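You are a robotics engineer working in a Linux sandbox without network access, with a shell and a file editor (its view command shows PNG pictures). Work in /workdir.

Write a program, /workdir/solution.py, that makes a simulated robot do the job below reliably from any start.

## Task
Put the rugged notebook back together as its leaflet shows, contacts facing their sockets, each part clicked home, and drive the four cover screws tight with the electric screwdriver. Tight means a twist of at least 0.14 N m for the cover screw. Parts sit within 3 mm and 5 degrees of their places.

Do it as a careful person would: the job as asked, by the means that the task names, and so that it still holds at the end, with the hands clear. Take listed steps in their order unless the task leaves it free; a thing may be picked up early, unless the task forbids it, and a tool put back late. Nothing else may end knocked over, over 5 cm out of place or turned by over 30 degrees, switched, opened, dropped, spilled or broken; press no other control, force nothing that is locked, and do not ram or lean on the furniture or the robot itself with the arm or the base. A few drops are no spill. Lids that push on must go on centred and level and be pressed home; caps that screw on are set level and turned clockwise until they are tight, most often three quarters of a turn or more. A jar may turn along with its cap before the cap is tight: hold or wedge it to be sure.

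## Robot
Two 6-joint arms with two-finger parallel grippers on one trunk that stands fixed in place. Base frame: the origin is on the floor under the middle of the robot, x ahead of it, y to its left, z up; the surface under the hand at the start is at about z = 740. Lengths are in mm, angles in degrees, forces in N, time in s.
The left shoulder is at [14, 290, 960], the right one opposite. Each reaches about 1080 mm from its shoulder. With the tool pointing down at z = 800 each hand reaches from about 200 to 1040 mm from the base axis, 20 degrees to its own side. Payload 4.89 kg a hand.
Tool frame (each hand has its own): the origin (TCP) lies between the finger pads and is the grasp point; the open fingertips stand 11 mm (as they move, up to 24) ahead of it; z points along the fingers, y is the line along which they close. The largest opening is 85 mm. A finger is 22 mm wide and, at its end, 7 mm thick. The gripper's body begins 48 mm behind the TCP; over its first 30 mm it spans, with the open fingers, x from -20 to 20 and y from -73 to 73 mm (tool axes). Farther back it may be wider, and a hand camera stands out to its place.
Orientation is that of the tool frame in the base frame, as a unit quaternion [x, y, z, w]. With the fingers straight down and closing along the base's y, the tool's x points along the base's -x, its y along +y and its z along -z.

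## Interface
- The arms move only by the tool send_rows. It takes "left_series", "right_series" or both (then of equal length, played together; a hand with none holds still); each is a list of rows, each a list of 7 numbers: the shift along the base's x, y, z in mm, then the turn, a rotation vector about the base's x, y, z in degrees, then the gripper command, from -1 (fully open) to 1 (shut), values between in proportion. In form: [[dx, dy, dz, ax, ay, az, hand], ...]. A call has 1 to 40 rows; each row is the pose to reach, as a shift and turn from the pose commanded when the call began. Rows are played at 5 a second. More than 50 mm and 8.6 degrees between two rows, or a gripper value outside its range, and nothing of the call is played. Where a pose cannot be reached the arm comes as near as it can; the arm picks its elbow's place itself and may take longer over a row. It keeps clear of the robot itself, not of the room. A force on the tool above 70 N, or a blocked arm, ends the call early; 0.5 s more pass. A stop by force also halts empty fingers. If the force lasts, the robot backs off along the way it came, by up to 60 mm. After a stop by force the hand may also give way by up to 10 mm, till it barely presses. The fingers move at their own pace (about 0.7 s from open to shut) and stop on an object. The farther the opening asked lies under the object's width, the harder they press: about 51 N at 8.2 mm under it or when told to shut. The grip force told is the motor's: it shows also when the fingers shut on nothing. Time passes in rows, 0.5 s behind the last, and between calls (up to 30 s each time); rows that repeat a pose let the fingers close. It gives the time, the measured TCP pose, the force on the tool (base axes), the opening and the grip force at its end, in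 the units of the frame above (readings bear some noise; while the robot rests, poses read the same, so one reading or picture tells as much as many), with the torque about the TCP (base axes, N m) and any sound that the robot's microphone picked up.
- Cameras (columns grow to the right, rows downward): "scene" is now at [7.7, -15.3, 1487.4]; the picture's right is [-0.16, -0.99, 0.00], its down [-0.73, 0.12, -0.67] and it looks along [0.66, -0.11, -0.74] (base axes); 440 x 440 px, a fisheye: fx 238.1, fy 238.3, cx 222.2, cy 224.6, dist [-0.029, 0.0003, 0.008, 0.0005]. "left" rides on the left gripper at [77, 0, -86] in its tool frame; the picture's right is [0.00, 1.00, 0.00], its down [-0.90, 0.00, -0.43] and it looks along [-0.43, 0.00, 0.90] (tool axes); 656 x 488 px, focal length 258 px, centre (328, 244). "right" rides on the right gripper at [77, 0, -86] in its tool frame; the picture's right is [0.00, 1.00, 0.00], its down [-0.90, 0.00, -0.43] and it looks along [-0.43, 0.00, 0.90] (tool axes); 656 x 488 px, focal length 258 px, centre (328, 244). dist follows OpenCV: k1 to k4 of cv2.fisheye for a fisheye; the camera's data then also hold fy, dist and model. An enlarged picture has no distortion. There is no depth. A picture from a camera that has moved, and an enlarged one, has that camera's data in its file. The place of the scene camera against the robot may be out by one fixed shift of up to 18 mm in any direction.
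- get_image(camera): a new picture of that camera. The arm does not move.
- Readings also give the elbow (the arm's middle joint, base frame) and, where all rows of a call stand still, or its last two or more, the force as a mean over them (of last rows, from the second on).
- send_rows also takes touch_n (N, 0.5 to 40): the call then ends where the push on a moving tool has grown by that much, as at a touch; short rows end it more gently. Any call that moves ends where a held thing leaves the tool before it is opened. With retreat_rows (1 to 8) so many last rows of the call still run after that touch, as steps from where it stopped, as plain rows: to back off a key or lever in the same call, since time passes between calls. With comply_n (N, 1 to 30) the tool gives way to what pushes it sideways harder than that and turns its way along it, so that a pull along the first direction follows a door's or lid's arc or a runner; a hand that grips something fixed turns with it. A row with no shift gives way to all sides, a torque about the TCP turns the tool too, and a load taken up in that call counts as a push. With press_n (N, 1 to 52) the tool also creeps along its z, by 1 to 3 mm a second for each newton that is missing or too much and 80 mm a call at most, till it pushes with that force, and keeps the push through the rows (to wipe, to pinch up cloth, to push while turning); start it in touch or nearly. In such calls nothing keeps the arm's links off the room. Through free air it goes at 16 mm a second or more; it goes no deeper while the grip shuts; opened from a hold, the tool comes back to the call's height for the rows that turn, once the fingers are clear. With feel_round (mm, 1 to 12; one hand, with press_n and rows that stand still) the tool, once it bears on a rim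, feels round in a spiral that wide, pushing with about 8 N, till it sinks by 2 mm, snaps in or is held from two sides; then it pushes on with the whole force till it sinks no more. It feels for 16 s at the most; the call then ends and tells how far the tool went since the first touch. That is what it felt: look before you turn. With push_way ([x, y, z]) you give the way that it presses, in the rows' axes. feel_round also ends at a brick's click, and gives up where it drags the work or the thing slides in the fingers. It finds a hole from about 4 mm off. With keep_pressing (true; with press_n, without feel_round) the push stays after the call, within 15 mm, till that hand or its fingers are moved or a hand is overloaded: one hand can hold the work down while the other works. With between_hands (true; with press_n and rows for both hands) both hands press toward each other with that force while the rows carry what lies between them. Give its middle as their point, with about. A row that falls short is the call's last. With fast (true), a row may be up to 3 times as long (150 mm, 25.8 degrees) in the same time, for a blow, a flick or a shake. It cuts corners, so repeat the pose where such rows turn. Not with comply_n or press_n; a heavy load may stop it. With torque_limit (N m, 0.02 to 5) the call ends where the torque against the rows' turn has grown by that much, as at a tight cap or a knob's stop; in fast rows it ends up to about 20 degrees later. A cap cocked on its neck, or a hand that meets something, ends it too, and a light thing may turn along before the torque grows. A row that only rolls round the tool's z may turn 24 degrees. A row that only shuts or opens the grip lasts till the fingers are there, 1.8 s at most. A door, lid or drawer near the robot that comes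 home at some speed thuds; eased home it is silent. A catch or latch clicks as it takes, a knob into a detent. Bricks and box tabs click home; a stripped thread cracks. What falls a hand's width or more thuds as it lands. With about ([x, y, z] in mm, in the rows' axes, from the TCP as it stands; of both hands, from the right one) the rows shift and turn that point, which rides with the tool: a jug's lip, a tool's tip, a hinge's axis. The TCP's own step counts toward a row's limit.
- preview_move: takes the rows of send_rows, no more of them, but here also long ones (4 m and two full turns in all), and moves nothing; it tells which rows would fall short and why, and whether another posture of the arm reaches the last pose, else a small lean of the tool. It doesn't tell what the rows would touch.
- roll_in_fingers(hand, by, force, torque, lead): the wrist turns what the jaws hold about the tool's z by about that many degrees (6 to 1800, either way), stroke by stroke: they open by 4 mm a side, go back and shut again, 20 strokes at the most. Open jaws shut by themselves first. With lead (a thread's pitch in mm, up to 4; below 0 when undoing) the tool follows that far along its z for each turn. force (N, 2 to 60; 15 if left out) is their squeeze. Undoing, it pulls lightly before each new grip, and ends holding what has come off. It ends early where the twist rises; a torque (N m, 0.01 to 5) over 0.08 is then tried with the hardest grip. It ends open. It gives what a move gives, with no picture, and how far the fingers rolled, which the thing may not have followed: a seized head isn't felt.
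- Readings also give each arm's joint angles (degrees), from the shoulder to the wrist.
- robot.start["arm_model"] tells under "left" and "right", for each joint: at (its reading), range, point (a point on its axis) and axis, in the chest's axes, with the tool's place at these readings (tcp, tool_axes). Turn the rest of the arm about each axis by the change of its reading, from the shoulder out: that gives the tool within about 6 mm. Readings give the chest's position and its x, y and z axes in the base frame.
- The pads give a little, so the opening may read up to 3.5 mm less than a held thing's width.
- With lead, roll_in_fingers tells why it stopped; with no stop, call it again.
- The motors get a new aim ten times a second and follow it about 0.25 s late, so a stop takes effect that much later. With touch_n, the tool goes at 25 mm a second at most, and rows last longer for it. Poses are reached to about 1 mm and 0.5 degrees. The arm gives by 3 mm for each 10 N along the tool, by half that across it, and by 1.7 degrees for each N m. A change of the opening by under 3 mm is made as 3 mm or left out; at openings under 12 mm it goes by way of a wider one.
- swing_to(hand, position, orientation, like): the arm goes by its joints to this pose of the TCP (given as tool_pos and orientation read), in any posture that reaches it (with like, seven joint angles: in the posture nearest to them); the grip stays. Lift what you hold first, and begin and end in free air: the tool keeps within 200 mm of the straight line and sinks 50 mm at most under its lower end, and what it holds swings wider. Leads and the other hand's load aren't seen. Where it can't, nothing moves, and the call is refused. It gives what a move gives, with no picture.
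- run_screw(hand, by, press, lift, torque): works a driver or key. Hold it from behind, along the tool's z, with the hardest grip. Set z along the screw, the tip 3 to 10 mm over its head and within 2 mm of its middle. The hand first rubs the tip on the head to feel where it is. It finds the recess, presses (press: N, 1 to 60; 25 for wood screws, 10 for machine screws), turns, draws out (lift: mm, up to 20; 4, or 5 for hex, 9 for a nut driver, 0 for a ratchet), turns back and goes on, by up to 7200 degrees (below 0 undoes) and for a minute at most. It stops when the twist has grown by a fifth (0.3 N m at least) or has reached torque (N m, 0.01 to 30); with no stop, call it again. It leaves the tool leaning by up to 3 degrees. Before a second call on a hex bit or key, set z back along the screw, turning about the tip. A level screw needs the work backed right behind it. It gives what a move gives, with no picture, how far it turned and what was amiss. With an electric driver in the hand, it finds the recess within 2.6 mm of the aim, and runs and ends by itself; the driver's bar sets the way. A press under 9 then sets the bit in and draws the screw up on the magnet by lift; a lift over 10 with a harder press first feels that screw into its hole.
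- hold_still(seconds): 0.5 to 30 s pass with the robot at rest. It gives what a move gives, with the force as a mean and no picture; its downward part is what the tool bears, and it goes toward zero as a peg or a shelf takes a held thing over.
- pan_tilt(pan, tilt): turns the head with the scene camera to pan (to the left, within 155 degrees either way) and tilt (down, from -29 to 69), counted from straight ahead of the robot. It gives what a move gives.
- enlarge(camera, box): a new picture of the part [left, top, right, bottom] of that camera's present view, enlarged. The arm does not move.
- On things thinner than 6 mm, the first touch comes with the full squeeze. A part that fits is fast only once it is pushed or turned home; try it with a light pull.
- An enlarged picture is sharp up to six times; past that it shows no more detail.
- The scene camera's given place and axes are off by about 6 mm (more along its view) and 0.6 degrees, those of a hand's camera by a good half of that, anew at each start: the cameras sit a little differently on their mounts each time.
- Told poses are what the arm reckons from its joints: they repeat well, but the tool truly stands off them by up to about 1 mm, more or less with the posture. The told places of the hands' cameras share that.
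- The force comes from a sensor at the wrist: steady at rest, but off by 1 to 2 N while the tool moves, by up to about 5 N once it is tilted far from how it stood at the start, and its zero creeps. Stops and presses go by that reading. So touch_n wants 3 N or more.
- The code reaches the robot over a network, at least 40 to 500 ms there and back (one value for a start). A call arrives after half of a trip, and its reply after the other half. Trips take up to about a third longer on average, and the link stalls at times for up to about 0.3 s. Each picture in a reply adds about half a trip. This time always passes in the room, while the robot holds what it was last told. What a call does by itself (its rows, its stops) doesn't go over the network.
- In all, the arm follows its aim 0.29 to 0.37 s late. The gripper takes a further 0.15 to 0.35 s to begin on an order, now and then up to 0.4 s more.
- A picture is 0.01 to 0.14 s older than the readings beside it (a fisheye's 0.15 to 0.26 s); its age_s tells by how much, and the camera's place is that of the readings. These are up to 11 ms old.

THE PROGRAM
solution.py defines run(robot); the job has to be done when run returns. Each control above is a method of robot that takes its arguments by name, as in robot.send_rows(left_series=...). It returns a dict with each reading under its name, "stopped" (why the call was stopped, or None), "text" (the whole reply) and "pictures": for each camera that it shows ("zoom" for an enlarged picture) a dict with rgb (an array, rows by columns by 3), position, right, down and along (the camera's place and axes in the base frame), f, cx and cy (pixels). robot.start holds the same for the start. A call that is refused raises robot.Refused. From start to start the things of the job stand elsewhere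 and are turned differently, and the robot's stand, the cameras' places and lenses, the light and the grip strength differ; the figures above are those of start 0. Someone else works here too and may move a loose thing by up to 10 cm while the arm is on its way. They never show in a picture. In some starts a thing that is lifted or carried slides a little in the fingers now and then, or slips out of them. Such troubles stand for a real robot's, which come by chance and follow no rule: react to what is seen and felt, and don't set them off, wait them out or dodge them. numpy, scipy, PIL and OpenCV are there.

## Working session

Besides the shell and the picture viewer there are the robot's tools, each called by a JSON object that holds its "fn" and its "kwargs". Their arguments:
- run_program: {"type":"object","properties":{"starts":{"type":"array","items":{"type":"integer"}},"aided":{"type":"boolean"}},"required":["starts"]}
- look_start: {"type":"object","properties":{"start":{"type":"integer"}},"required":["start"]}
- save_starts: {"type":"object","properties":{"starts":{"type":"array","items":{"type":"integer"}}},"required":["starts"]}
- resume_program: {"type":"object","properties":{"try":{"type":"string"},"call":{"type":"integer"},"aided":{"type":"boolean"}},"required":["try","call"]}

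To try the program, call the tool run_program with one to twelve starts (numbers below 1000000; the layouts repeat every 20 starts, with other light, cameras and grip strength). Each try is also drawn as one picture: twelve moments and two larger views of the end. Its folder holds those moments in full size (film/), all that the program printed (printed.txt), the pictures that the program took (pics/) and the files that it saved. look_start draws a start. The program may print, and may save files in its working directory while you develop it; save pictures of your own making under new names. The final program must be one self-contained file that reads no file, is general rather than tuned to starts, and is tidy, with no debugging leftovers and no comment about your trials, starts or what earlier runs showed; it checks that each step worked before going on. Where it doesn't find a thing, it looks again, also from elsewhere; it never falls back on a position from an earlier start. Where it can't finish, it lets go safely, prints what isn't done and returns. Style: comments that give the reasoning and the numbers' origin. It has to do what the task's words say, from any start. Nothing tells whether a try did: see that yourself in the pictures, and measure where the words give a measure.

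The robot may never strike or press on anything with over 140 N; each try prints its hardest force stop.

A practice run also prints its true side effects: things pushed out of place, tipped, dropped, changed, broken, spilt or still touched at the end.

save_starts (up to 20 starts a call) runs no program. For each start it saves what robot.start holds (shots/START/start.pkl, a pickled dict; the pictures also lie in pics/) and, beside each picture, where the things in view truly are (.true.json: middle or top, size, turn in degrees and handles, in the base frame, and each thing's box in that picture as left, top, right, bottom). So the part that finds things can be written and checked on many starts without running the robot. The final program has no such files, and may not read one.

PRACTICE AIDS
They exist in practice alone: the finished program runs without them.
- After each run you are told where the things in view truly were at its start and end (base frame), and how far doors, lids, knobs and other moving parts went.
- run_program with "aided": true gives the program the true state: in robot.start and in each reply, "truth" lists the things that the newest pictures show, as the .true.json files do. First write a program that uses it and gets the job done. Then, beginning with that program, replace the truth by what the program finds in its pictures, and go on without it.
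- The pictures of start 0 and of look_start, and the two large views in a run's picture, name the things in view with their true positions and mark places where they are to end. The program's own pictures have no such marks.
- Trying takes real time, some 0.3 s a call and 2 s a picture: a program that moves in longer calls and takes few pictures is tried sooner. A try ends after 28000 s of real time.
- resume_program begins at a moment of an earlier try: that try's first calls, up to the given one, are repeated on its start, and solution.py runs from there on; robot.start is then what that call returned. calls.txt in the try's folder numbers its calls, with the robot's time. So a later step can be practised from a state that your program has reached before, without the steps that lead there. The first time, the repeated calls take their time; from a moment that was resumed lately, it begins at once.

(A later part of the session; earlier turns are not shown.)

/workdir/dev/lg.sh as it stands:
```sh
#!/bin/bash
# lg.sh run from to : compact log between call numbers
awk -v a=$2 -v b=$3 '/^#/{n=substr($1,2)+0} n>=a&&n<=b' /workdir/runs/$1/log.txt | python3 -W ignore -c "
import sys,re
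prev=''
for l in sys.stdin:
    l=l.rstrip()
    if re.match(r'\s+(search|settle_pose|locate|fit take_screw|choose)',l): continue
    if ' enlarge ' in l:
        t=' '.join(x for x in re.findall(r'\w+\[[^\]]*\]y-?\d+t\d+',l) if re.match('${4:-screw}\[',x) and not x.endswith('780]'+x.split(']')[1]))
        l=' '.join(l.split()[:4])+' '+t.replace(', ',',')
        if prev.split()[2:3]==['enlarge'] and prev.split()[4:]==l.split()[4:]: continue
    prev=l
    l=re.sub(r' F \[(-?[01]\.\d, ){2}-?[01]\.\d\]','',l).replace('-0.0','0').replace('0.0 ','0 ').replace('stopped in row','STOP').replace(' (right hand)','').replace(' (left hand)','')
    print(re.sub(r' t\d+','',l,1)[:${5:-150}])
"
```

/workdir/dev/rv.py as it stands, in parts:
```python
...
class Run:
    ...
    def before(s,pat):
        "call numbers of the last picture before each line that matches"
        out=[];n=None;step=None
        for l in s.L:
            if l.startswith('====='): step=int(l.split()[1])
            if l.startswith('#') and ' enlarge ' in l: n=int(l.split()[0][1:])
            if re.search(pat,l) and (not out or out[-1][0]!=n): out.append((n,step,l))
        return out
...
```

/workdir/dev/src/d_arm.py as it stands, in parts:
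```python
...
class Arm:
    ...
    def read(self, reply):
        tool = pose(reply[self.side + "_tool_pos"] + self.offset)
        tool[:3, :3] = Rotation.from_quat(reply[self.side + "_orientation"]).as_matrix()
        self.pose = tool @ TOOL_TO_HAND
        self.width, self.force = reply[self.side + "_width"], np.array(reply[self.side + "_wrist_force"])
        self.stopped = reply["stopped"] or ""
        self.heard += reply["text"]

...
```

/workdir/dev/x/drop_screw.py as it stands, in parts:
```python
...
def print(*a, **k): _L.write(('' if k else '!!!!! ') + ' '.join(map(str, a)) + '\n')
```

```bash
cd /workdir && cat dev/src/b_vision.py; cat dev/tail.py; cat dev/build.py
```

```text
# ----------------------------------------------------------------------------------------------
# Seeing: every thing is a set of edges, found coarsely in a view from above and then fitted
# ----------------------------------------------------------------------------------------------

# An edge is told by the colour difference across it (weights of red, green and blue), which
# holds up under any light far better than the colours themselves. BLACK is darker than a grey top
# and less green than the notebook's main board, which is just as dark.
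LIGHT, DARK, EITHER, YELLOW, BLUE, GREEN, BLACK = range(7)
TONES = np.array([[1 / 3, 1 / 3, 1 / 3], [-1 / 3, -1 / 3, -1 / 3], [1 / 3, 1 / 3, 1 / 3],
                  [0.5, 0.5, -1], [-0.75, -0.25, 1], [-1, 1, 0], [1, -1, -0.5]], np.float32)
BLACK_LEVEL = 25.0    # added to the brightness that a step is divided by, so that grain in shadows counts little
FAINTEST = 0.06       # the least relative step that counts as an edge


# When an edge shows, as bounds on the cosine between its outward direction and the way to the camera.
# A block's outline is its top edge on the far side and its foot on the near side; a round wall's
# outline is where the view grazes it.
ALWAYS, FAR_SIDE, NEAR_SIDE, GRAZED = (-2, 2), (-2, 0), (0, 2), (-0.13, 0.13)


def line(start, end, tone, outward, pitch=3.0, shows=ALWAYS):
    """Edge points as rows: place, direction along the edge, direction out of the patch, tone, when it shows."""
    start, end = np.asarray(start, float), np.asarray(end, float)
    count = max(2, int(round(norm(end - start) / pitch)))
    share = (np.arange(count)[:, None] + 0.5) / count
    rest = np.concatenate([unit(end - start), outward, [tone], shows])
    return np.hstack([start + share * (end - start), np.tile(rest, (count, 1))])


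def rectangle(x0, x1, y0, y1, z, tone, pitch=3.0, shows=ALWAYS):
    return np.vstack([line((x0, y0, z), (x1, y0, z), tone, (0, -1, 0), pitch, shows),
                      line((x0, y1, z), (x1, y1, z), tone, (0, 1, 0), pitch, shows),
                      line((x0, y0, z), (x0, y1, z), tone, (-1, 0, 0), pitch, shows),
                      line((x1, y0, z), (x1, y1, z), tone, (1, 0, 0), pitch, shows)])


def block(x0, x1, y0, y1, foot, top, tone, pitch=3.0):
    return np.vstack([rectangle(x0, x1, y0, y1, top, tone, pitch, FAR_SIDE),
                      rectangle(x0, x1, y0, y1, foot, tone, pitch, NEAR_SIDE)])


def disc(x, y, z, radius, tone, count=16, shows=ALWAYS):
    angle = np.arange(count) * 2 * np.pi / count
    out = np.column_stack([np.cos(angle), np.sin(angle), np.zeros(count)])
    return np.hstack([(x, y, z) + radius * out, np.cross((0, 0, 1), out), out, np.tile([tone, *shows], (count, 1))])


def rod(start, end, radius, tone, pitch, first=(1, 0, 0), second=(0, 1, 0), angles=range(0, 360, 15)):
    """The outline of a round wall about a line, over the angles from the direction `first` toward `second`."""
    outs = [np.cos(a) * np.array(first) + np.sin(a) * np.array(second) for a in np.radians(angles)]
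    return np.vstack([line(start + radius * out, end + radius * out, tone, out, pitch, GRAZED) for out in outs])


def rounded_block(low, high, radius, tone, pitch):
    """The outline of a block with opposite corners `low` and `high` whose twelve edges are rounded."""
    middle, half, axes = np.add(low, high) / 2, np.subtract(high, low) / 2 - radius, np.eye(3)
    parts = []
    for k in range(3):
        for first, second in itertools.product((axes[k - 1], -axes[k - 1]), (axes[k - 2], -axes[k - 2])):
            centre, along = middle + (first + second) * half, axes[k] * half
            parts.append(rod(centre - along, centre + along, radius, tone, pitch, first, second, range(0, 91, 15)))
    return np.vstack(parts)


def placed(edges, frame):
    turn = frame[:3, :3].T
    return np.hstack([apply(frame, edges[:, :3]), edges[:, 3:6] @ turn, edges[:, 6:9] @ turn, edges[:, 9:]])


def showing(edges, eye):
    """Which of the edge points show from the place `eye`."""
    sight = eye - edges[:, :3]
    sight -= edges[:, 3:6] * np.sum(sight * edges[:, 3:6], axis=1, keepdims=True)
    cosine = np.sum(edges[:, 6:9] * unit(sight), axis=1)
    return (cosine >= edges[:, 10]) & (cosine <= edges[:, 11])


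class View:
    """A picture with its camera's pose; `mount` corrects the told pose in the camera's frame, `offset` in the base's."""

    def __init__(self, picture, mount=np.eye(4), offset=(0, 0, 0)):
        self.image = cv2.GaussianBlur(np.asarray(picture["rgb"], np.float32), (0, 0), 0.7)
        axes = np.array([picture["right"], picture["down"], picture["along"]], float).T
        self.told = pose(np.add(picture["position"], offset))
        self.told[:3, :3] = Rotation.from_matrix(axes).as_matrix()
        self.camera = self.told @ mount
        self.focal = picture["f"]
        self.centre = np.array([picture["cx"], picture["cy"]]) - 0.5    # pixel centres count from 0

    def pixels(self, local):
        return self.centre + self.focal * local[..., :2] / np.maximum(local[..., 2:], 1.0)

    def project(self, points):
        return self.pixels(apply(inv(self.camera), points))

    def inside(self, pixels, margin=3):
        height, width = self.image.shape[:2]
        return np.all((pixels >= margin) & (pixels <= (width - 1 - margin, height - 1 - margin)), axis=-1)

    def sample(self, pixels):
        pixels = pixels.astype(np.float32)
        return cv2.remap(self.image, pixels[..., 0], pixels[..., 1], cv2.INTER_LINEAR,
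                         borderMode=cv2.BORDER_REPLICATE)

    def on_level(self, pixels, z):
        """Where the rays through these pixels meet the level plane at height z."""
        pixels = np.asarray(pixels, float)
        rays = np.concatenate([(pixels - self.centre) / self.focal, np.ones(pixels.shape[:-1] + (1,))], -1)
        rays = rays @ self.camera[:3, :3].T
        return self.camera[:3, 3] + rays * (z - self.camera[2, 3]) / np.minimum(rays[..., 2:], -1e-3)

    def from_above(self, middle, half, z, grain):
        """The square round `middle` on the level z, redrawn with rows along x and columns along y."""
        steps = np.arange(-round(half / grain), round(half / grain) + 1) * grain
        x, y = np.meshgrid(middle[0] + steps, middle[1] + steps, indexing="ij")
        pixels = self.project(np.dstack([x, y, np.full(x.shape, z)]))
        size = grain * self.focal / norm(self.camera[:3, 3] - (middle[0], middle[1], z))
        smooth = cv2.GaussianBlur(self.image, (0, 0), max(0.3, 0.4 * size))    # against aliasing
        drawn = cv2.remap(smooth, *np.moveaxis(pixels.astype(np.float32), -1, 0), cv2.INTER_LINEAR,
                          borderMode=cv2.BORDER_REPLICATE)
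        return drawn, self.inside(pixels), np.dstack([x, y])


def candidates(view, edges, middle, half, z, grain, yaws, keep=6):
    """The level poses, on the height z and within `half` of `middle`, whose edges best meet the picture's."""
    level = np.median(edges[:, 2])
    eye = view.camera[:3, 3] - (middle[0], middle[1], z)
    pad = int(np.ceil((norm(edges[:, :2], axis=1).max() + np.ptp(edges[:, 2])) / grain)) + 1
    drawn, seen, ground = view.from_above(middle, half + pad * grain, z + level, grain)
    brightness = cv2.blur(drawn.mean(2), (5, 5)) + BLACK_LEVEL
    directions, answers = 24, {}
    for tone in set(edges[:, 9].astype(int)):
        channel = drawn @ TONES[tone]
        fall = -np.dstack([cv2.Sobel(channel, cv2.CV_32F, 0, 1), cv2.Sobel(channel, cv2.CV_32F, 1, 0)]) / 4
        steepness = norm(fall, axis=2) / brightness
        strength, fall = seen * steepness / (steepness + 2 * FAINTEST), unit(fall)
        for k in range(directions):
            angle = 2 * np.pi * k / directions
            match = fall @ np.float32([np.cos(angle), np.sin(angle)])
            match = np.abs(match) if tone == EITHER else np.maximum(match, 0)
            answers[tone, k] = cv2.GaussianBlur(np.float32(strength * match ** 4), (3, 3), 0)
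    size = drawn.shape[0] - 2 * pad
    found = []
    for yaw in yaws:
        turned = placed(edges, spin(yaw))
        turned = turned[showing(turned, eye)]
        turned = turned[np.linspace(0, len(turned) - 1, min(len(turned), 140)).astype(int)]
        # Points above or below the drawn level appear shifted along the line of sight.
        flat = eye[:2] + (turned[:, :2] - eye[:2]) * (eye[2] - level) / (eye[2] - turned[:, 2:3])
        cells = np.clip(np.round(flat / grain).astype(int) + pad, 0, 2 * pad)
        ways = np.round(np.arctan2(turned[:, 7], turned[:, 6]) / (2 * np.pi) * directions).astype(int) % directions
        total = np.zeros((size, size), np.float32)
        for (row, column), way, tone in zip(cells, ways, turned[:, 9].astype(int)):
            total += answers[tone, way][row:row + size, column:column + size]
        for _ in range(min(keep, 4)):
            _, best, _, (column, row) = cv2.minMaxLoc(total)
            found.append((best / len(turned), *ground[row + pad, column + pad], yaw))
            cv2.circle(total, (column, row), 4, 0, -1)
    chosen = []
    for _, x, y, yaw in sorted(found, reverse=True):
        if all(np.hypot(x - a, y - b) > 4 * grain or abs(wrap(yaw - c)) > 20 for a, b, c in chosen):
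            chosen.append((x, y, yaw))
            if len(chosen) == keep:
                break
    return [pose((x, y, z), (0, 0, yaw)) for x, y, yaw in chosen]


def nearest_edges(view, local, reach):
    """For edge points given in the camera's frame: where the picture's edge is, within `reach` mm.

    Returns its pixel, the direction across it, the mm that a pixel spans there, whether the point
    is in the picture and whether an edge was met.
    """
    at = view.pixels(local[:, :3])
    along = unit(view.pixels(local[:, :3] + local[:, 3:6]) - at)
    across = along[:, ::-1] * (1, -1)
    across *= np.sign(np.sum(across * (view.pixels(local[:, :3] + local[:, 6:9]) - at), axis=1))[:, None]
    scale = np.maximum(local[:, 2], 1.0) / view.focal
    span = np.maximum(reach / scale, 2.0)    # never less than two pixels
    half = int(min(np.ceil(np.median(span)), 40)) + 2
    offsets = np.arange(-half, half + 1)
    ladder = at[:, None] + offsets[None, :, None] * across[:, None]
    profile = sum(view.sample(ladder + side * along[:, None]) for side in (-1.2, 0, 1.2)) / 3
    tones = local[:, 9].astype(int)
    channel = np.einsum("nkc,nc->nk", profile, TONES[tones])
    fall = channel[:, :-2] - channel[:, 2:]
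    fall[tones == EITHER] = np.abs(fall[tones == EITHER])
    strength = fall / (cv2.blur(profile.mean(2), (7, 1))[:, 1:-1] + BLACK_LEVEL)
    before, peak, after = fall[:, :-2], fall[:, 1:-1], fall[:, 2:]
    strength, offsets = np.maximum(strength[:, 1:-1], 0), offsets[2:-2]
    merit = np.where((peak >= before) & (peak > after) & (strength > FAINTEST),
                     strength / (strength + 0.3) * np.exp(-(offsets / span[:, None]) ** 2), 0)
    rows, best = np.arange(len(at)), merit.argmax(1)
    before, peak, after = before[rows, best], peak[rows, best], after[rows, best]
    offset = offsets[best] + 0.5 * (before - after) / np.minimum(before - 2 * peak + after, -1e-6)
    visible = view.inside(at) & (local[:, 2] > 20) & showing(local, np.zeros(3))
    met = visible & (merit[rows, best] > 0)
    return at + np.where(met, offset, 0)[:, None] * across, across, scale, visible, met


class Fit:
    """A fitted pose. `score` is the share of the edge points in view that lie on an edge, `seen` the share in view."""

    def __init__(self, frame, score, seen):
        self.pose, self.position, self.score, self.seen = frame, frame[:3, 3], score, seen
        self.merit = score * min(1.0, seen / 0.7)    # a scrap at the picture's border proves little


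def fit(views, edges, guess, slack, reach=3.0):
    """Fits the edges to the pictures, starting from the pose `guess` and looking `reach` mm to either side.

    `slack` is how far the guess may be expected to be off: x, y, z in mm and three turns in
    degrees, in the thing's own frame.
    """
    slack, change = np.asarray(slack, float), np.zeros(6)
    to_cameras = [inv(view.camera) @ guess for view in views]

    def misses(values):
        points = apply(pose(values[:3], values[3:]), edges[:, :3])
        return np.concatenate([np.sum((view.pixels(apply(frame, points)) - at) * across, axis=1) * scale
                               for view, frame, (at, across, scale, _, _) in zip(views, to_cameras, found)])

    for stage in np.geomspace(reach, 0.5, 4 + 2 * int(reach > 2) + 2 * int(reach > 5)):
        local = [placed(edges, frame @ pose(change[:3], change[3:])) for frame in to_cameras]
        found = [nearest_edges(view, points, stage) for view, points in zip(views, local)]
        scale, visible, met = (np.concatenate([each[k] for each in found]) for k in (2, 3, 4))
        miss = misses(change)
        slope = np.column_stack([(misses(change + 0.01 * step) - miss) / 0.01 for step in np.eye(6)])
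        step = np.zeros(6)
        for width in (1.0, 0.7, 0.5, 0.4):
            weight = met / (1 + ((miss + slope @ step) / np.maximum(width * stage, 0.6 * scale)) ** 2) ** 2
            # Neighbouring points share their errors, so a picture counts as 30 points good to 0.2 mm.
            weight *= 30 * len(views) / max(met.sum(), 30) / max(0.2, 0.2 * stage) ** 2
            step = -np.linalg.solve(slope.T @ (slope * weight[:, None]) + np.diag(slack ** -2),
                                    slope.T @ (weight * miss) + change / slack ** 2)
        change += step
    on_edge = met & (np.abs(misses(change)) < np.maximum(0.45, 0.8 * scale))
    turned_to_camera = sum(showing(points, np.zeros(3)).sum() for points in local)
    return Fit(guess @ pose(change[:3], change[3:]), on_edge.sum() / max(visible.sum(), 1),
               visible.sum() / max(turned_to_camera, 1))


FOUND, SURE = 0.6, 0.8    # a true fit has 0.8 to 1 of its edges met, a chance one about a half
LEVEL = (4, 4, 0.5, 0.2, 0.2, 4)    # the slack of a thing that lies flat on a known height
AFLOAT = (4, 4, 8, 0.5, 0.5, 4)     # of such a thing to a camera that is not yet calibrated
ASKEW = (6, 6, 10, 10, 10, 6)       # of one that may lean on something
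HELD = (2, 1, 4, 1.5, 4, 1)         # in the hand's frame: a held thing slides and swings in the plane of the pads
SPOT = (1.5, 1.5, 0.2, 0.01, 0.01, 0.01)    # of a small round mark on a known height


def best(fits):
    return max(fits, key=lambda found: found.merit)


def square(middle, half, z):
    return [(middle[0] + x, middle[1] + y, z) for x in (-half, half) for y in (-half, half)]


def search(view, thing, middle, half, z, slack=LEVEL, yaws=(-180, 180)):
    """The best fit of a thing that lies flat on the height z, within `half` of `middle`."""
    step = np.degrees(1.6 * thing.grain / thing.radius)    # a turn that moves its rim by under two pixels
    guesses = candidates(view, thing.outline, middle, half, z, thing.grain, np.arange(*yaws, step), 4)
    found = best(fit([view], thing.edges, guess, slack, 2 * thing.grain) for guess in guesses)
    if np.ptp(yaws) < 360:
        return found
    # The outlines look the same end for end, so the other way round always gets a hearing.
    return best([found, fit([view], thing.edges, found.pose @ spin(180), slack, 2 * thing.grain)])


def settle_pose(views, thing, guess):
    """The fit near `guess`; flat on its height unless it fits clearly better leaning."""
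    flat = fit(views, thing.edges, guess, LEVEL)
    if not isinstance(thing, Part):
        return flat
    leans = [(0, 0)] + [(x, y) for x in (-9, 0, 9) for y in (-9, 0, 9) if (x or y) and flat.merit < SURE]
    askew = best(fit(views, thing.edges, guess @ pose(turn=(*lean, 0)), ASKEW, 5) for lean in leans)
    return askew if askew.merit > flat.merit + 0.08 else flat


def changes(before, after, middle, half, z, known):
    """Small patches that differ between two pictures from one pose, other than at the `known` points.

    Returns how plain each one is and its pixel in the later picture.
    """
    grain, near = 0.6, np.ones((5, 5))    # the pose repeats to two pixels of this size
    (old, seen, _), (new, also_seen, ground) = (view.from_above(middle, half + 15, z, grain) for view in (before, after))
    old, new = np.log(old + BLACK_LEVEL), np.log(new + BLACK_LEVEL)
    new -= cv2.GaussianBlur(new - old, (0, 0), 15 / grain)    # the light and the exposure drift
    change = np.maximum(new - cv2.dilate(old, near), cv2.erode(old, near) - new).max(2).clip(0, 0.2) * seen * also_seen
    for point in after.on_level(after.project(known), z):
        change[norm(ground - point[:2], axis=2) < 10] = 0
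    patches = cv2.GaussianBlur(change, (0, 0), 3 / grain) - cv2.GaussianBlur(change, (0, 0), 9 / grain)
    patches[np.abs(ground - middle[:2]).max(2) > half] = 0
    peaks = (patches == cv2.dilate(patches, np.ones((41, 41)))) & (patches > 0.04)    # a screw has about 0.1
    return [(plain, after.project((*point, z))) for plain, point in zip(patches[peaks], ground[peaks])]


def match_silhouette(view, solids, postures, middle, half):
    """Finds a small thing of bare metal, whose outline melts into a grey top while its facets and threads stand out.

    It is made of convex `solids` and has one of the `postures` on the level of `middle`. Returns by how
    much it is richer in detail than the 4 mm round it (0 to 1), and its pose.
    """
    grain, border = 0.15, 20
    drawn, seen, ground = view.from_above(middle, half + border, middle[2], grain)
    grey = np.log(drawn.mean(2) + BLACK_LEVEL)
    detail = cv2.GaussianBlur(np.abs(grey - cv2.GaussianBlur(grey, (0, 0), 0.8 / grain)), (0, 0), 0.4 / grain)
    detail = np.float32(seen * detail / (detail + 3 * np.median(detail) + 1e-6))
    eye, centre, found = view.camera[:3, 3] - middle, round(border / grain), []
    for posture in postures:
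        inside = np.zeros((2 * centre + 1,) * 2, np.float32)
        for points in (apply(posture, solid) for solid in solids):
            flat = eye[:2] + (points[:, :2] - eye[:2]) * eye[2] / (eye[2] - points[:, 2:])
            cv2.fillConvexPoly(inside, cv2.convexHull(np.int32(flat[:, ::-1] / grain + centre + 0.5)), 1)
        ring = np.abs(cv2.distanceTransform(np.uint8(1 - inside), cv2.DIST_L2, 3) * grain - 2.5) < 1.5
        pattern = np.float32(inside - ring * inside.sum() / ring.sum())
        _, score, _, (column, row) = cv2.minMaxLoc(cv2.matchTemplate(detail, pattern, cv2.TM_CCORR))
        # Weighed so that a posture which explains more of the detail wins over one that fits a part of it.
        found.append((score * grain / np.sqrt(90 * inside.sum()),
                      pose((*ground[row + centre, column + centre], middle[2])) @ posture))
    return max(found, key=lambda each: each[0])


# ---------------- development logging (not part of the final program) ----------------
import sys, pickle, time, traceback, os, copy
cv2.setNumThreads(1)
_L = open('log.txt', 'a', buffering=1)
def LOG(*a): print(*a, file=_L)
def _x(T): return ' '.join(f'{v:.1f}' for v in np.r_[T[:3, 3], lean_and_yaw(T)[0][:2], yaw_of(T)])
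OFF = {}
class _Proxy:
    def __init__(s, r): s.r = r; s.start = r.start; s.Refused = r.Refused; s.n = 0; s.t = 0; s.truth = {}
    def __getattr__(s, name):
        def f(**kw):
            r = getattr(s.r, name)(**kw); s.n += 1; s.t = r.get('t', s.t)
            for t in r.get('truth') or []:
                if 'size' in t and t['name'] != 'cover screw': s.truth[t['name']] = t
            if name in ('enlarge', 'get_image'):
                T = [f"{t['name'].split()[-1]}{[int(c) for c in t['centre']]}y{t.get('yaw'):.0f}t{t.get('tilt'):.0f}" for t in r.get('truth') or [] if 'size' in t and t['name'].split()[-1] in ('module','disk','pack','drive','cover','screw','screwdriver')]
                LOG(f'#{s.n} t{s.t:.0f}', name, kw.get('camera'), kw.get('box'), *(T if kw.get('camera') != 'scene' else [])); return r
            h = kw.get('hand') or ('left' if 'left_series' in kw else 'right')
            rows = kw.get(h + '_series'); opt = {k: v for k, v in kw.items() if not k.endswith('series') and k != 'hand'}
            T = pose(r[h + '_tool_pos'] + OFF.get(h, np.zeros(3))); T[:3, :3] = Rotation.from_quat(r[h + '_orientation']).as_matrix()
            extra = [l[:200] for l in r['text'].split('\n') if not l.startswith(('left_', 'right_', 'chest', 'head', 't:', 'stopped', 'truth', 'stops so far')) and 'joints allow' not in l]
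            LOG(f'#{s.n} t{s.t:.0f}', h[0], name if not rows else f'r{len(rows)}', opt or '', '[' + _x(T @ TOOL_TO_HAND) + ']', 'F', r[h + '_wrist_force'], 'w', r[h + '_width'], (r['stopped'] or '')[:70 + 200 * ('limit' in (r['stopped'] or ''))], extra or '')
            return r
        return f
def _show(v):
    if isinstance(v, np.ndarray): return '[' + _x(v) + ']' if v.shape == (4, 4) else str(np.round(v, 1)) if v.size < 8 else ''
    if isinstance(v, Fit): return f'Fit({_x(v.pose)} s{v.score:.2f} v{v.seen:.2f})'
    if isinstance(v, Thing): return v.name + ('' if v.pose is None else '@' + _x(v.pose))
    if isinstance(v, Arm): return v.side
    if isinstance(v, (tuple, list)): return '(' + ','.join(_show(x) for x in v) + ')'
    return str(v) if isinstance(v, (int, float, str, bool, type(None))) else ''
def _wrap(owner, name):
    g = owner[name] if isinstance(owner, dict) else getattr(owner, name)
    def f(*a, **k):
        t0 = time.process_time(); r = g(*a, **k)
        if sys._getframe(1).f_code.co_name != 'seen_in_survey' or r.merit > .45: LOG('   ', name, *[_show(x) for x in a if isinstance(x, (Thing, Arm))], '->', _show(r), f'{time.process_time() - t0:.1f}s')
        return r
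    if isinstance(owner, dict): owner[name] = f
    else: setattr(owner, name, f)
for _n in ('search', 'settle_pose'): _wrap(globals(), _n)
for _n in DEV_WRAP: _wrap(Job, _n)
_sg = Arm.see_grip
def _see_grip(a):
    g = a.grip; r = _sg(a); LOG('    true_grip', a.side, a.load.name, '->', _show(a.grip), f's{r:.2f} d', _x(inv(a.grip) @ g)); return r
Arm.see_grip = _see_grip
def print(*a, _p=print, **k):
    _p(*a, **k)
    if not k: _p('!!!!!', *a, file=_L)
_fit = fit
def fit(*a, **k):
    r = _fit(*a, **k); c = sys._getframe(1).f_code.co_name
    if c not in ('search', 'settle_pose', '<genexpr>', '<listcomp>', 'see_grip'): LOG('      fit', c, _show(r), 'd', _x(inv(a[2]) @ r.pose))
    return r
if RESUME:
    _ai = Arm.__init__
    def _init(a, robot, side):
        s0 = pickle.load(open('/workdir/shots/0/start.pkl', 'rb')); now = robot.start
        j = __import__('json').load(open(os.path.dirname(RESUME) + f'/pics/000_{side}.json'))
        robot.start = s0; _ai(a, robot, side); robot.start = now; a.read(now); a.aim = a.pose
        a.lens.focal = j['f']; a.lens.centre = np.array([j['cx'], j['cy']]) - .5
    Arm.__init__ = _init
_steps = Job.steps
def _state(job):
    return dict(mounts=[a.mount for a in job.arms], offsets=[a.offset for a in job.arms], things={k: v.pose for k, v in vars(job).items() if isinstance(v, Thing)}, parts=[p.pose for p in job.parts],
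                plain={k: v for k, v in vars(job).items() if not isinstance(v, Thing) and k not in ('robot', 'arms', 'parts', 'get_bearings', 'undisturbed', 'veers')}, opening=[a.opening for a in job.arms], aim=[a.aim for a in job.arms])
def _dev_steps(job):
    first = 0
    if RESUME:
        st = pickle.load(open(RESUME, 'rb')); first = st['k']; job.robot.n = st['n']
        for a, m, o, aim, f in zip(job.arms, st['mounts'], st['opening'], st['aim'], st['offsets']): a.correct(m, f); a.opening, a.aim = o, aim; OFF[a.side] = a.offset
        for k, v in st['things'].items(): getattr(job, k).pose = v
        for p, v in zip(job.parts, st['parts']): p.pose = v
        vars(job).update(st['plain'])
        if first > 5: job.notebook.edges = job.notebook.outline = CLOSED_NOTEBOOK_EDGES
    for k, (words, step, args) in enumerate(_steps(job)):
        if k < first or k >= STOP: continue
        def f(*a, k=k, words=words, step=step):
            LOG('=====', k, words, 'call', job.robot.n); st = _state(job)
            pickle.dump(dict(st, k=k, n=job.robot.n), open(f'state{job.robot.n}.pkl', 'wb'))
            step(*a)
            OFF.update({a.side: a.offset for a in job.arms})
            if k == 0: LOG('offsets', *[np.round(a.offset, 1) for a in job.arms], 'mounts', *[np.round(np.r_[a.mount[:3, 3], rotation_vector(a.mount)], 2) for a in job.arms], 'N', _x(job.notebook.pose))
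        if k == 0: job.get_bearings = f
        yield words, f, args
Job.steps = _dev_steps
_run = run
def run(robot):
    p = _Proxy(robot)
    try: _run(p)
    except Exception: LOG(traceback.format_exc()); print(traceback.format_exc()[-600:])
    LOG('END t', p.t, 'cpu', time.process_time())
import glob,sys
src=''.join(open(f).read() for f in sorted(glob.glob('/workdir/dev/src/*.py')))
a=dict(x.split('=',1) for x in sys.argv[1:] if '=' in x)
if 'final' not in sys.argv:
    src+=f"\nRESUME={a.get('resume')!r}\nSTOP={a.get('stop',99)}\nDEV_WRAP=[n for n in ('choose','see_notebook','screw_in_hole','seen_in_survey','calibrate','locate','head_near','find_fallen_screw','roomiest','topple','move_into_the_open','drag') if hasattr(Job,n)]\n"+open('/workdir/dev/tail.py').read()
    if 'extra' in a: src+=open(a['extra']).read()
open('/workdir/solution.py','w').write(src); compile(src,'solution.py','exec'); print(src.count('\n'),'lines')
```

```bash
cd /workdir && dev/lg.sh 047_start22 131 170 screw 190; echo; dev/lg.sh 047_start29 128 165 screw 170
```

```text
#131 r r7  [666.0 -184.0 1029.3 0 -0.1 0.0] w 85.2
#132 enlarge right screw[780,-287,783]y-180t72 screw[783,-277,783]y-169t76
===== 4 setting screw 3 in its hole call 133
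#134 r r8  [828.2 -401.7 885.5 0 0 0.0] w 85.2
#135 enlarge right screw[780,-287,783]y-180t72
#136 r r7  [703.4 -282.7 1103.3 0 -0.1 0.0] w 85.2
#137 enlarge right screw[780,-287,783]y-180t72 screw[783,-277,783]y-169t76
#141 r r6  [722.7 -78.9 956.4 3.7 -9.1 -0.1] w 85.2
#142 r r4  [819.7 -80 956.7 3.9 -9.2 -0.1] w 85.2
#143 enlarge right 
    find_fallen_screw -> [936.0 -53.2 741.6 75.4 -13.3 80.0] 1.0s
    roomiest -> (right,[935.3 -54.7 764.4 2.4 -5.8 -110.0]) 0.4s
#144 r r2  [819.5 -79.8 1025.1 3.9 -9.2 -0.1] w 85.2
#145 r r14  [914.7 -63.3 1023.5 4.8 -12.1 -110.2] w 24.9
#146 r r6  [910.9 -64.6 881.3 -4.4 -4.7 -108.8] F [2.0, 4.3, 11.6] w 24.9 STOP 6: the force on the tool passed its limit at 100 N (the readings are from after the stop); the commanded pose i
#147 r r2  [927.1 -59.6 896.4 0 -7.7 -109.6] w 24.9  ['right hand out of reach, approached as far as the arm can: row 1 (row 1: joint 3 at its end (1 is at the shoulder); short by 33.0 mm an
!!!!! Trouble in setting screw 3 in its hole: the arm was stopped on its way.
#148 r r3  [915.1 -64.0 1025.7 2.0 -13.0 -109.7] w 24.9
#149 r r15  [665.8 -183.5 1029.3 0.1 0.1 0.0] w 84.9
#150 enlarge right screw[780,-287,783]y-180t72 screw[783,-277,783]y-169t76
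===== 4 setting screw 3 in its hole call 151
#152 r r8  [828.1 -401.3 885.4 0.1 0.2 -0.1] w 84.9
#153 enlarge right screw[780,-287,783]y-180t72
#154 r r7  [703.5 -282.8 1104.1 0.1 0.1 -0.1] w 84.9
#155 enlarge right screw[780,-287,783]y-180t72 screw[783,-277,783]y-169t76
#159 r r7  [810.1 -271.7 863.4 0.1 0.2 -0.1] w 84.9
#160 enlarge right screw[780,-287,783]y-180t72 screw[783,-277,783]y-169t76
    find_fallen_screw -> [774.1 -271.0 781.6 -26.2 72.0 -160.0] 0.9s
#161 r r18  [793.3 -265.4 841.8 0.3 0 -144.0] w 19.5
#162 r r3  [791.0 -264.5 839.5 0.1 -0.1 -160.0] w 19.5
#163 r r2  [791.3 -264.3 817.7 0.1 -0.1 -160.0] w 19.5
#164 r r10 {'touch_n': 4.0} [791.8 -265.4 807.3 0.1 -0.1 -160.0] w 19.5 STOP 10: the force on the tool changed by as mu
#165 r r1  [791.7 -265.4 807.4 0.1 -0.1 -160.0] w 19.5
#166 r r4  [791.7 -265.4 807.4 0.1 -0.1 -160.0] w 3.9
#167 r r4  [791.7 -265.4 807.4 0.1 -0.1 -160.0] w 20.1
!!!!! Trouble in setting screw 3 in its hole: the fingers did not close on the screw.
#168 r r1  [791.6 -265.2 831.5 0.2 -0.2 -160.0] w 20.1
#169 r r18  [466.1 -530.3 1027.9 0.3 0 -16.1] w 20.1
#170 r r3  [429.8 -559.6 1049.9 0.3 0 0.1] w 20.1
!!!!! Not done: setting screw 3 in its hole; setting screw 4 in its hole.
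END t 259.7 cpu 15.832775999

#128 r r4  [657.7 -262.1 773.7 -0.5 -0.1 0.0] w 8.8
#129 r r3  [657.7 -262.0 790.6 -0.5 -0.1 0.0] w 8.8
#130 r r2  [657.8 -261.9 831.7 -0.5 0 0.0] w 8.8
#131 r r5  [531.2 -262.5 831.2 -0.5 -0.1 0.0] w 8.8
#132 r r4  [531.1 -167.4 831.3 -0.7 -0.5 -0.6] w 8.8
#133 r r3  [589.1 -167.2 831.2 -0.6 -0.5 -0.6] w 8.8
#134 enlarge right screw[588,-168,809]y-73t3 screw[378,12,783]y-26t77
      fit set_screw Fit(588.7 -167.1 780 0 0 -0.1 s0.94 v1.00) d 0.4 0.2 0 0 0 0.0
#135 r r2  [589.3 -167.1 815.3 -0.6 -0.5 -0.6] w 8.8
#136 r r19 {'touch_n': 3} [589.5 -167.1 803.5 -0.7 0 0.0] w 8.8 STOP 18: the force on the tool changed by as mu
#137 r r4  [589.5 -167.1 803.5 -0.7 0 0.0] w 20.4
#138 r r2  [588.9 -166.8 848.9 -0.6 0 0.0] w 20.4
#139 enlarge right screw[378,12,783]y-26t77
    head_near -> Fit(588.7 -167.2 788.0 0 0 0 s0.92 v1.00) 0.0s
    screw_in_hole right ->  0.0s
===== 5 setting screw 4 in its hole call 139
#140 r r2  [531.1 -167.5 848.8 -0.6 0.2 0.0] w 85.2
#141 r r3  [531.3 -305.2 884.7 0.5 -0.1 0.1] w 85.2
#142 r r5  [684.1 -305.6 884.9 0.3 0.1 0.1] w 85.2
#143 enlarge right screw[378,12,783]y-26t77
#144 r r8  [503.0 -184.0 1102.6 0.1 -0.1 0.1] w 85.2
#145 enlarge right screw[378,12,783]y-26t77
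#149 r r8  [411.8 13.2 861.8 0.1 0 0.1] w 85.2
#150 enlarge right screw[378,12,783]y-26t77
    find_fallen_screw -> [392.1 21.9 781.6 13.3 -75.4 10.0] 0.9s
    roomiest -> (left,[379.2 22.7 803.9 0 0 -40.0]) 0.1s
#151 r r14  [429.7 -560.5 1049.1 0.2 -0.2 0.1] w 85.2
#152 l r13  [378.2 22.7 854.0 0.4 0.1 -40.2] w 24.8
#153 l r2  [378.3 22.7 817.4 0.1 0.1 -40.2] w 24.8
#154 l r11 {'touch_n': 4.0} [379.6 22.2 813.6 -0.4 0.2 -39.7] w 24.8 STOP 7: the force on the tool changed by as much
#155 l r1  [379.6 23.5 814.4 -0.3 0.1 -39.6] w 24.8
#156 l r4  [379.6 23.5 814.5 -0.3 0.1 -39.6] w 0.0
#157 l r1  [379.5 23.4 831.6 -0.3 0.1 -39.6] w 0.0
#158 l r5  [535.6 -132.9 831.9 0.7 0.1 0.0] w 0.0
#159 l r2  [535.3 -133.8 828.6 0.6 -0.1 -0.1] w 0.0
#160 l r2  [535.7 -133.0 813.7 0.6 -0.1 -0.1] w 0.0
#161 l r9 {'touch_n': 4.0} [535.0 -134.9 804.6 0.1 0.3 -0.1] w 0 STOP 9: the force on the tool changed by as much
#162 l r4  [535.1 -134.9 804.7 0.1 0.3 -0.1] w 24.8
    move_into_the_open -> None 0.1s
#163 l r1  [534.9 -134.8 831.7 0.1 0.3 -0.1] w 24.8
#164 l r17  [429.8 559.5 1049.8 -0.3 -0.1 -0.1] w 24.8
#165 r r10  [502.4 -183.0 1102.2 0.1 0 0.1] w 85.2
```

```bash
cd /workdir/dev && cat > /tmp/v1.py <<'E'
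exec(open('rv.py').read())
from PIL import Image
ims=[]
for name,n in (('047_start22',143),('047_start22',160),('047_start29',150),('047_start29',145)):
    r=Run(name); ims.append(cv2.resize(np.array(Image.open(r.files[n]).convert('RGB')),(656,488)))
Image.fromarray(np.vstack([np.hstack(ims[:2]),np.hstack(ims[2:])])).save('/tmp/m1.png')
E
python3 /tmp/v1.py; cd ..; dev/lg.sh 047_start31 160 220 screw 170 | cut -c1-170
```

```text
#160 r r7  [553.0 -233.5 1103.3 0.2 0 -0.3] w 85.2
#161 enlarge right screw[570,-40,783]y-141t76 screw[592,-185,783]y-131t76 screw[592,-56,783]y-30t77
#165 r r7  [624.5 -184.0 862.7 0 0 0.1] w 85.2
#166 enlarge right screw[570,-40,783]y-141t76 screw[592,-185,783]y-131t76 screw[592,-56,783]y-30t77
    find_fallen_screw -> [583.4 -185.6 781.6 0 76.6 180.0] 0.8s
#167 r r19  [605.1 -184.9 843.5 0.1 0.1 148.8] w 20.0
#168 r r5  [601.4 -185.9 839.4 0.1 0 179.8] w 20.0
#169 r r2  [601.3 -184.9 817.5 0.1 0.1 179.7] w 20.0
#170 r r10 {'touch_n': 4.0} [601.5 -186.1 803.8 0.1 0.1 -179.8] w 20 STOP 10: the force on the tool changed by as mu
#171 r r1  [601.5 -186.1 803.8 0.1 0.1 -179.8] w 20.0
#172 r r4  [601.5 -186.1 804.8 0.1 0.1 -179.8] w 8.8
#173 r r3  [601.6 -186.2 820.7 0.1 0.1 -179.8] w 8.8
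#174 r r1  [601.7 -186.3 832.3 0.1 0 -179.8] w 8.8
#175 r r32  [625.7 -118.2 832.0 41.9 15.3 34.8] w 8.8
#176 r r24  [643.6 -69.4 831.8 72.2 26.1 -70.4] F [-1.5, -2.2, -1.2] w 8.8
#177 enlarge right screw[570,-40,783]y-141t76 screw[637,-52,818]y-55t2 screw[592,-56,783]y-30t77
      fit set_screw Fit(637.3 -52.1 780 0 0 -0.1 s1.00 v1.00) d 0 0.5 0 0 0 0.0
#178 r r2  [643.1 -68.8 812.2 72.0 25.9 -70.3] F [-0.8, -2.0, -0.8] w 8.8 STOP 2: the force on the tool passed its limit at 100 N (the readings are from after the stop); 
#179 r r2  [642.5 -69.3 857.8 72.2 26.0 -70.4] F [-1.2, -2.0, -1.0] w 8.8
!!!!! Trouble in setting screw 2 in its hole: the arm was stopped on its way.
#180 r r32  [619.1 -137.1 843.0 29.9 10.8 75.4] w 8.8
#181 r r23  [601.8 -185.9 832.2 0.2 -0.2 -179.9] w 8.8
#182 r r2  [602.0 -186.0 830.2 0.2 -0.2 -179.9] w 8.8
#183 r r2  [602.0 -186.0 830.2 0.2 -0.2 -179.9] w 8.8
#184 r r17 {'touch_n': 6} [601.3 -186.2 804.6 0.2 0.3 -179.9] w 8.8 STOP 17: the force on the tool changed by as mu
#185 r r4  [601.3 -186.2 804.6 0.2 0.3 -179.9] w 19.6
#186 r r1  [601.5 -186.0 832.3 0.2 0.2 -179.9] w 19.6
#187 r r19  [530.4 -143.3 994.9 0 -0.1 31.2] w 84.8
#188 r r5  [516.1 -134.2 1029.0 0.1 0.1 0.0] w 84.8
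#189 enlarge right screw[570,-40,783]y-141t76 screw[592,-186,783]y-132t76 screw[592,-56,783]y-30t77
===== 3 setting screw 2 in its hole call 190
#191 r r6  [644.0 -51.8 872.4 0 0.2 0.0] w 84.8
#192 enlarge right screw[570,-40,783]y-141t76 screw[592,-186,783]y-132t76 screw[592,-56,783]y-30t77
    head_near -> Fit(634.4 -52.8 788.0 0 0 0 s0.35 v1.00) 0.0s
    screw_in_hole right ->  0.0s
#193 r r2  [583.3 -52.2 873.3 0.1 -0.1 0] w 84.8
#194 r r5  [582.9 -252.2 885.9 0.3 0.1 0.0] w 84.8
#195 r r4  [720.2 -252.5 885.3 0.1 0.2 0.0] w 84.8
#196 enlarge right screw[570,-40,783]y-141t76 screw[592,-186,783]y-132t76 screw[592,-56,783]y-30t77
#197 r r7  [552.9 -233.8 1103.8 0.1 0 0.0] w 84.8
#198 enlarge right screw[570,-40,783]y-141t76 screw[592,-186,783]y-132t76 screw[592,-56,783]y-30t77
#202 r r7  [624.5 -183.8 863.3 0.1 0.1 0.0] w 84.8
#203 enlarge right screw[570,-40,783]y-141t76 screw[592,-186,783]y-132t76 screw[592,-56,783]y-30t77
    find_fallen_screw -> [583.5 -186.2 781.6 0 76.6 180.0] 0.9s
#204 r r19  [605.6 -185.7 843.9 -0.1 -0.1 148.9] w 19.6
#205 r r5  [602.0 -185.7 840 -0.1 -0.1 -180.0] w 19.6
#206 r r2  [601.5 -186.0 817.6 -0.1 0 179.9] w 19.6
#207 r r10 {'touch_n': 4.0} [601.5 -185.9 803.8 -0.1 0 179.9] w 19.6 STOP 10: the force on the tool changed by as mu
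#208 r r1  [601.5 -185.9 803.8 -0.1 -0.1 179.9] w 19.6
#209 r r4  [601.7 -186.1 804.8 -0.1 -0.1 179.9] w 8.8
#210 r r3  [601.6 -186.0 820.6 -0.1 -0.1 179.9] w 8.8
#211 r r1  [601.9 -185.9 832.0 -0.1 -0.1 179.9] w 8.8
#212 r r32  [626.3 -118.0 831.9 41.9 15.3 34.7] w 8.8
#213 r r24  [643.7 -70 831.5 71.9 25.9 -70.1] w 8.8
#214 enlarge right screw[570,-40,783]y-141t76 screw[637,-52,817]y-56t1 screw[592,-56,783]y-30t77
      fit set_screw Fit(637.2 -52.0 780 0 0 -0.1 s1.00 v1.00) d -0.1 0.6 0 0 0 0.0
#215 r r2  [643.3 -68.8 810.8 71.5 25.3 -69.6] F [-6.3, -1.1, 9.0] w 8.8
#216 r r2  [643.2 -69.1 810.9 71.6 25.6 -69.1] F [-8.7, -1.8, 16.7] w 8.8
#217 r r2  [644.1 -69.2 850.7 72.8 26.9 -70.7] w 8.8
!!!!! Trouble in setting screw 2 in its hole: the hand has run into something.
#218 r r32  [619.2 -137.1 840.2 30.4 11.1 75.2] w 8.8
#219 r r23  [600.8 -186.1 832.1 0.1 0 179.9] w 8.8
#220 r r2  [601.1 -185.9 830.1 0.1 0 179.8] w 8.8
```

View /tmp/m1.png

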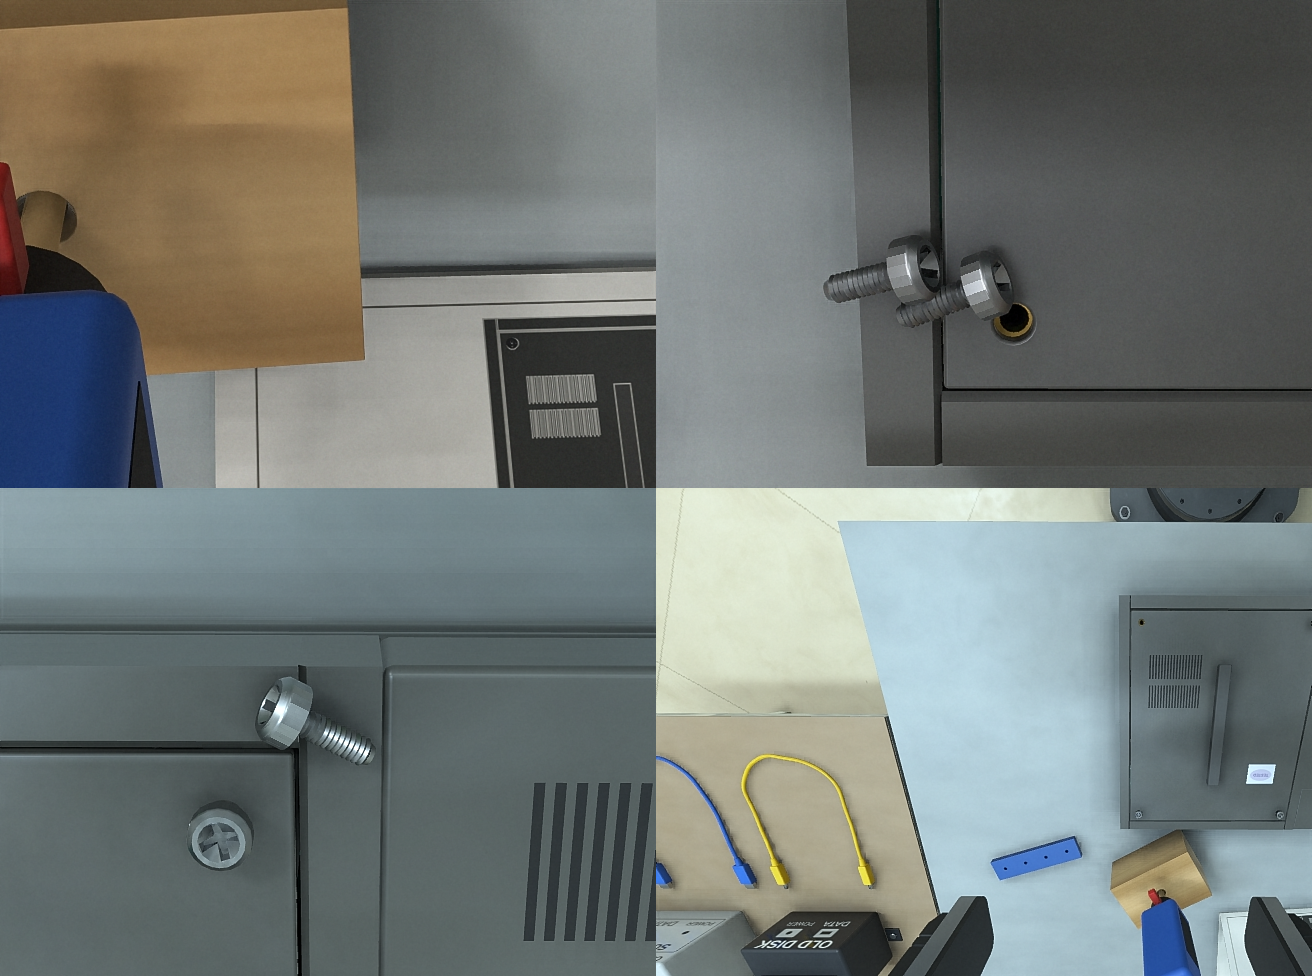

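```bash
cd /workdir && dev/lg.sh 047_start32 158 172 screw 170; cd dev; cat > /tmp/v1.py <<'E'
exec(open('rv.py').read())
from PIL import Image
ims=[]
for name in ('047_start32','047_start30','047_start37'):
    r=Run(name); b=r.before('find_fallen_screw'); print(name,[(n,l[25:70]) for n,s,l in b])
    for n,s,l in (b[1:2] if '37' not in name else b[:1]) + (b[:1] if '30' in name else []): ims.append(cv2.resize(np.array(Image.open(r.files[n]).convert('RGB')),(656,488)))
Image.fromarray(np.vstack([np.hstack(ims[:2]),np.hstack(ims[2:4])])).save('/tmp/m1.png')
E
python3 /tmp/v1.py
```

```text
#158 enlarge right screw[590,57,783]y95t77
    head_near -> Fit(786.8 -168.3 788.0 0 0 0 s1.00 v1.00) 0.0s
    screw_in_hole right ->  0.0s
===== 5 setting screw 4 in its hole call 158
#159 r r14  [950.8 -245.6 885.8 0.3 -1.7 0.1] w 85.1
#160 enlarge right screw[590,57,783]y95t77
#161 r r8  [702.1 -184.1 1103.3 -0.5 0.1 0.1] w 85.1
#162 enlarge right screw[590,57,783]y95t77
#166 r r9  [616.0 55.0 862.9 -0.5 0.2 0.1] w 85.1
#167 enlarge right screw[590,57,783]y95t77
    find_fallen_screw -> [600.6 41.5 781.6 -13.3 -75.4 -10.0] 0.9s
#168 r r3  [582.6 45.3 839.2 -0.2 0.2 -9.8] w 19.6
#169 r r2  [582.6 45.0 817.3 -0.2 0.2 -9.8] w 19.6
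#170 r r10 {'touch_n': 4.0} [582.7 45.1 813.1 -0.2 0.2 -9.8] w 19.6 STOP 7: the force on the tool changed by as muc
!!!!! Trouble in setting screw 4 in its hole: the fingers came down on something beside the screw.
#171 r r1  [583.6 45.0 831.7 0.3 -0.3 -9.9] w 19.6
#172 r r7  [664.9 -85.9 1028.6 0.6 -0.2 -0.5] w 85.1
047_start32 [(145, '[644.1 -43.5 781.6 -13.3 -75.4 -10.0] 1.0s'), (167, '[600.6 41.5 781.6 -13.3 -75.4 -10.0] 0.9s'), (184, '[600.7 41.0 781.6 -13.3 -75.4 -10.0] 0.9s'), (201, '[600.9 41.0 781.6 -13.3 -75.4 -10.0] 0.9s'), (218, '[600.8 41.4 781.6 -13.3 -75.4 -10.0] 0.9s')]
047_start30 [(147, '[677.3 -148.7 741.6 13.3 75.4 170.0] 1.0s'), (162, '[667.5 -152.2 741.6 -26.2 -72.0 -20.0] 1.0s'), (184, '[677.6 -148.5 741.6 13.3 75.4 170.0] 0.9s')]
047_start37 [(138, '[696.6 -240.5 741.6 76.6 -0.0 90.0] 1.0s'), (152, '[696.4 -240.5 741.6 76.6 -0.0 90.0] 1.0s'), (166, '[696.4 -240.5 741.6 76.6 -0.0 90.0] 1.0s')]
```

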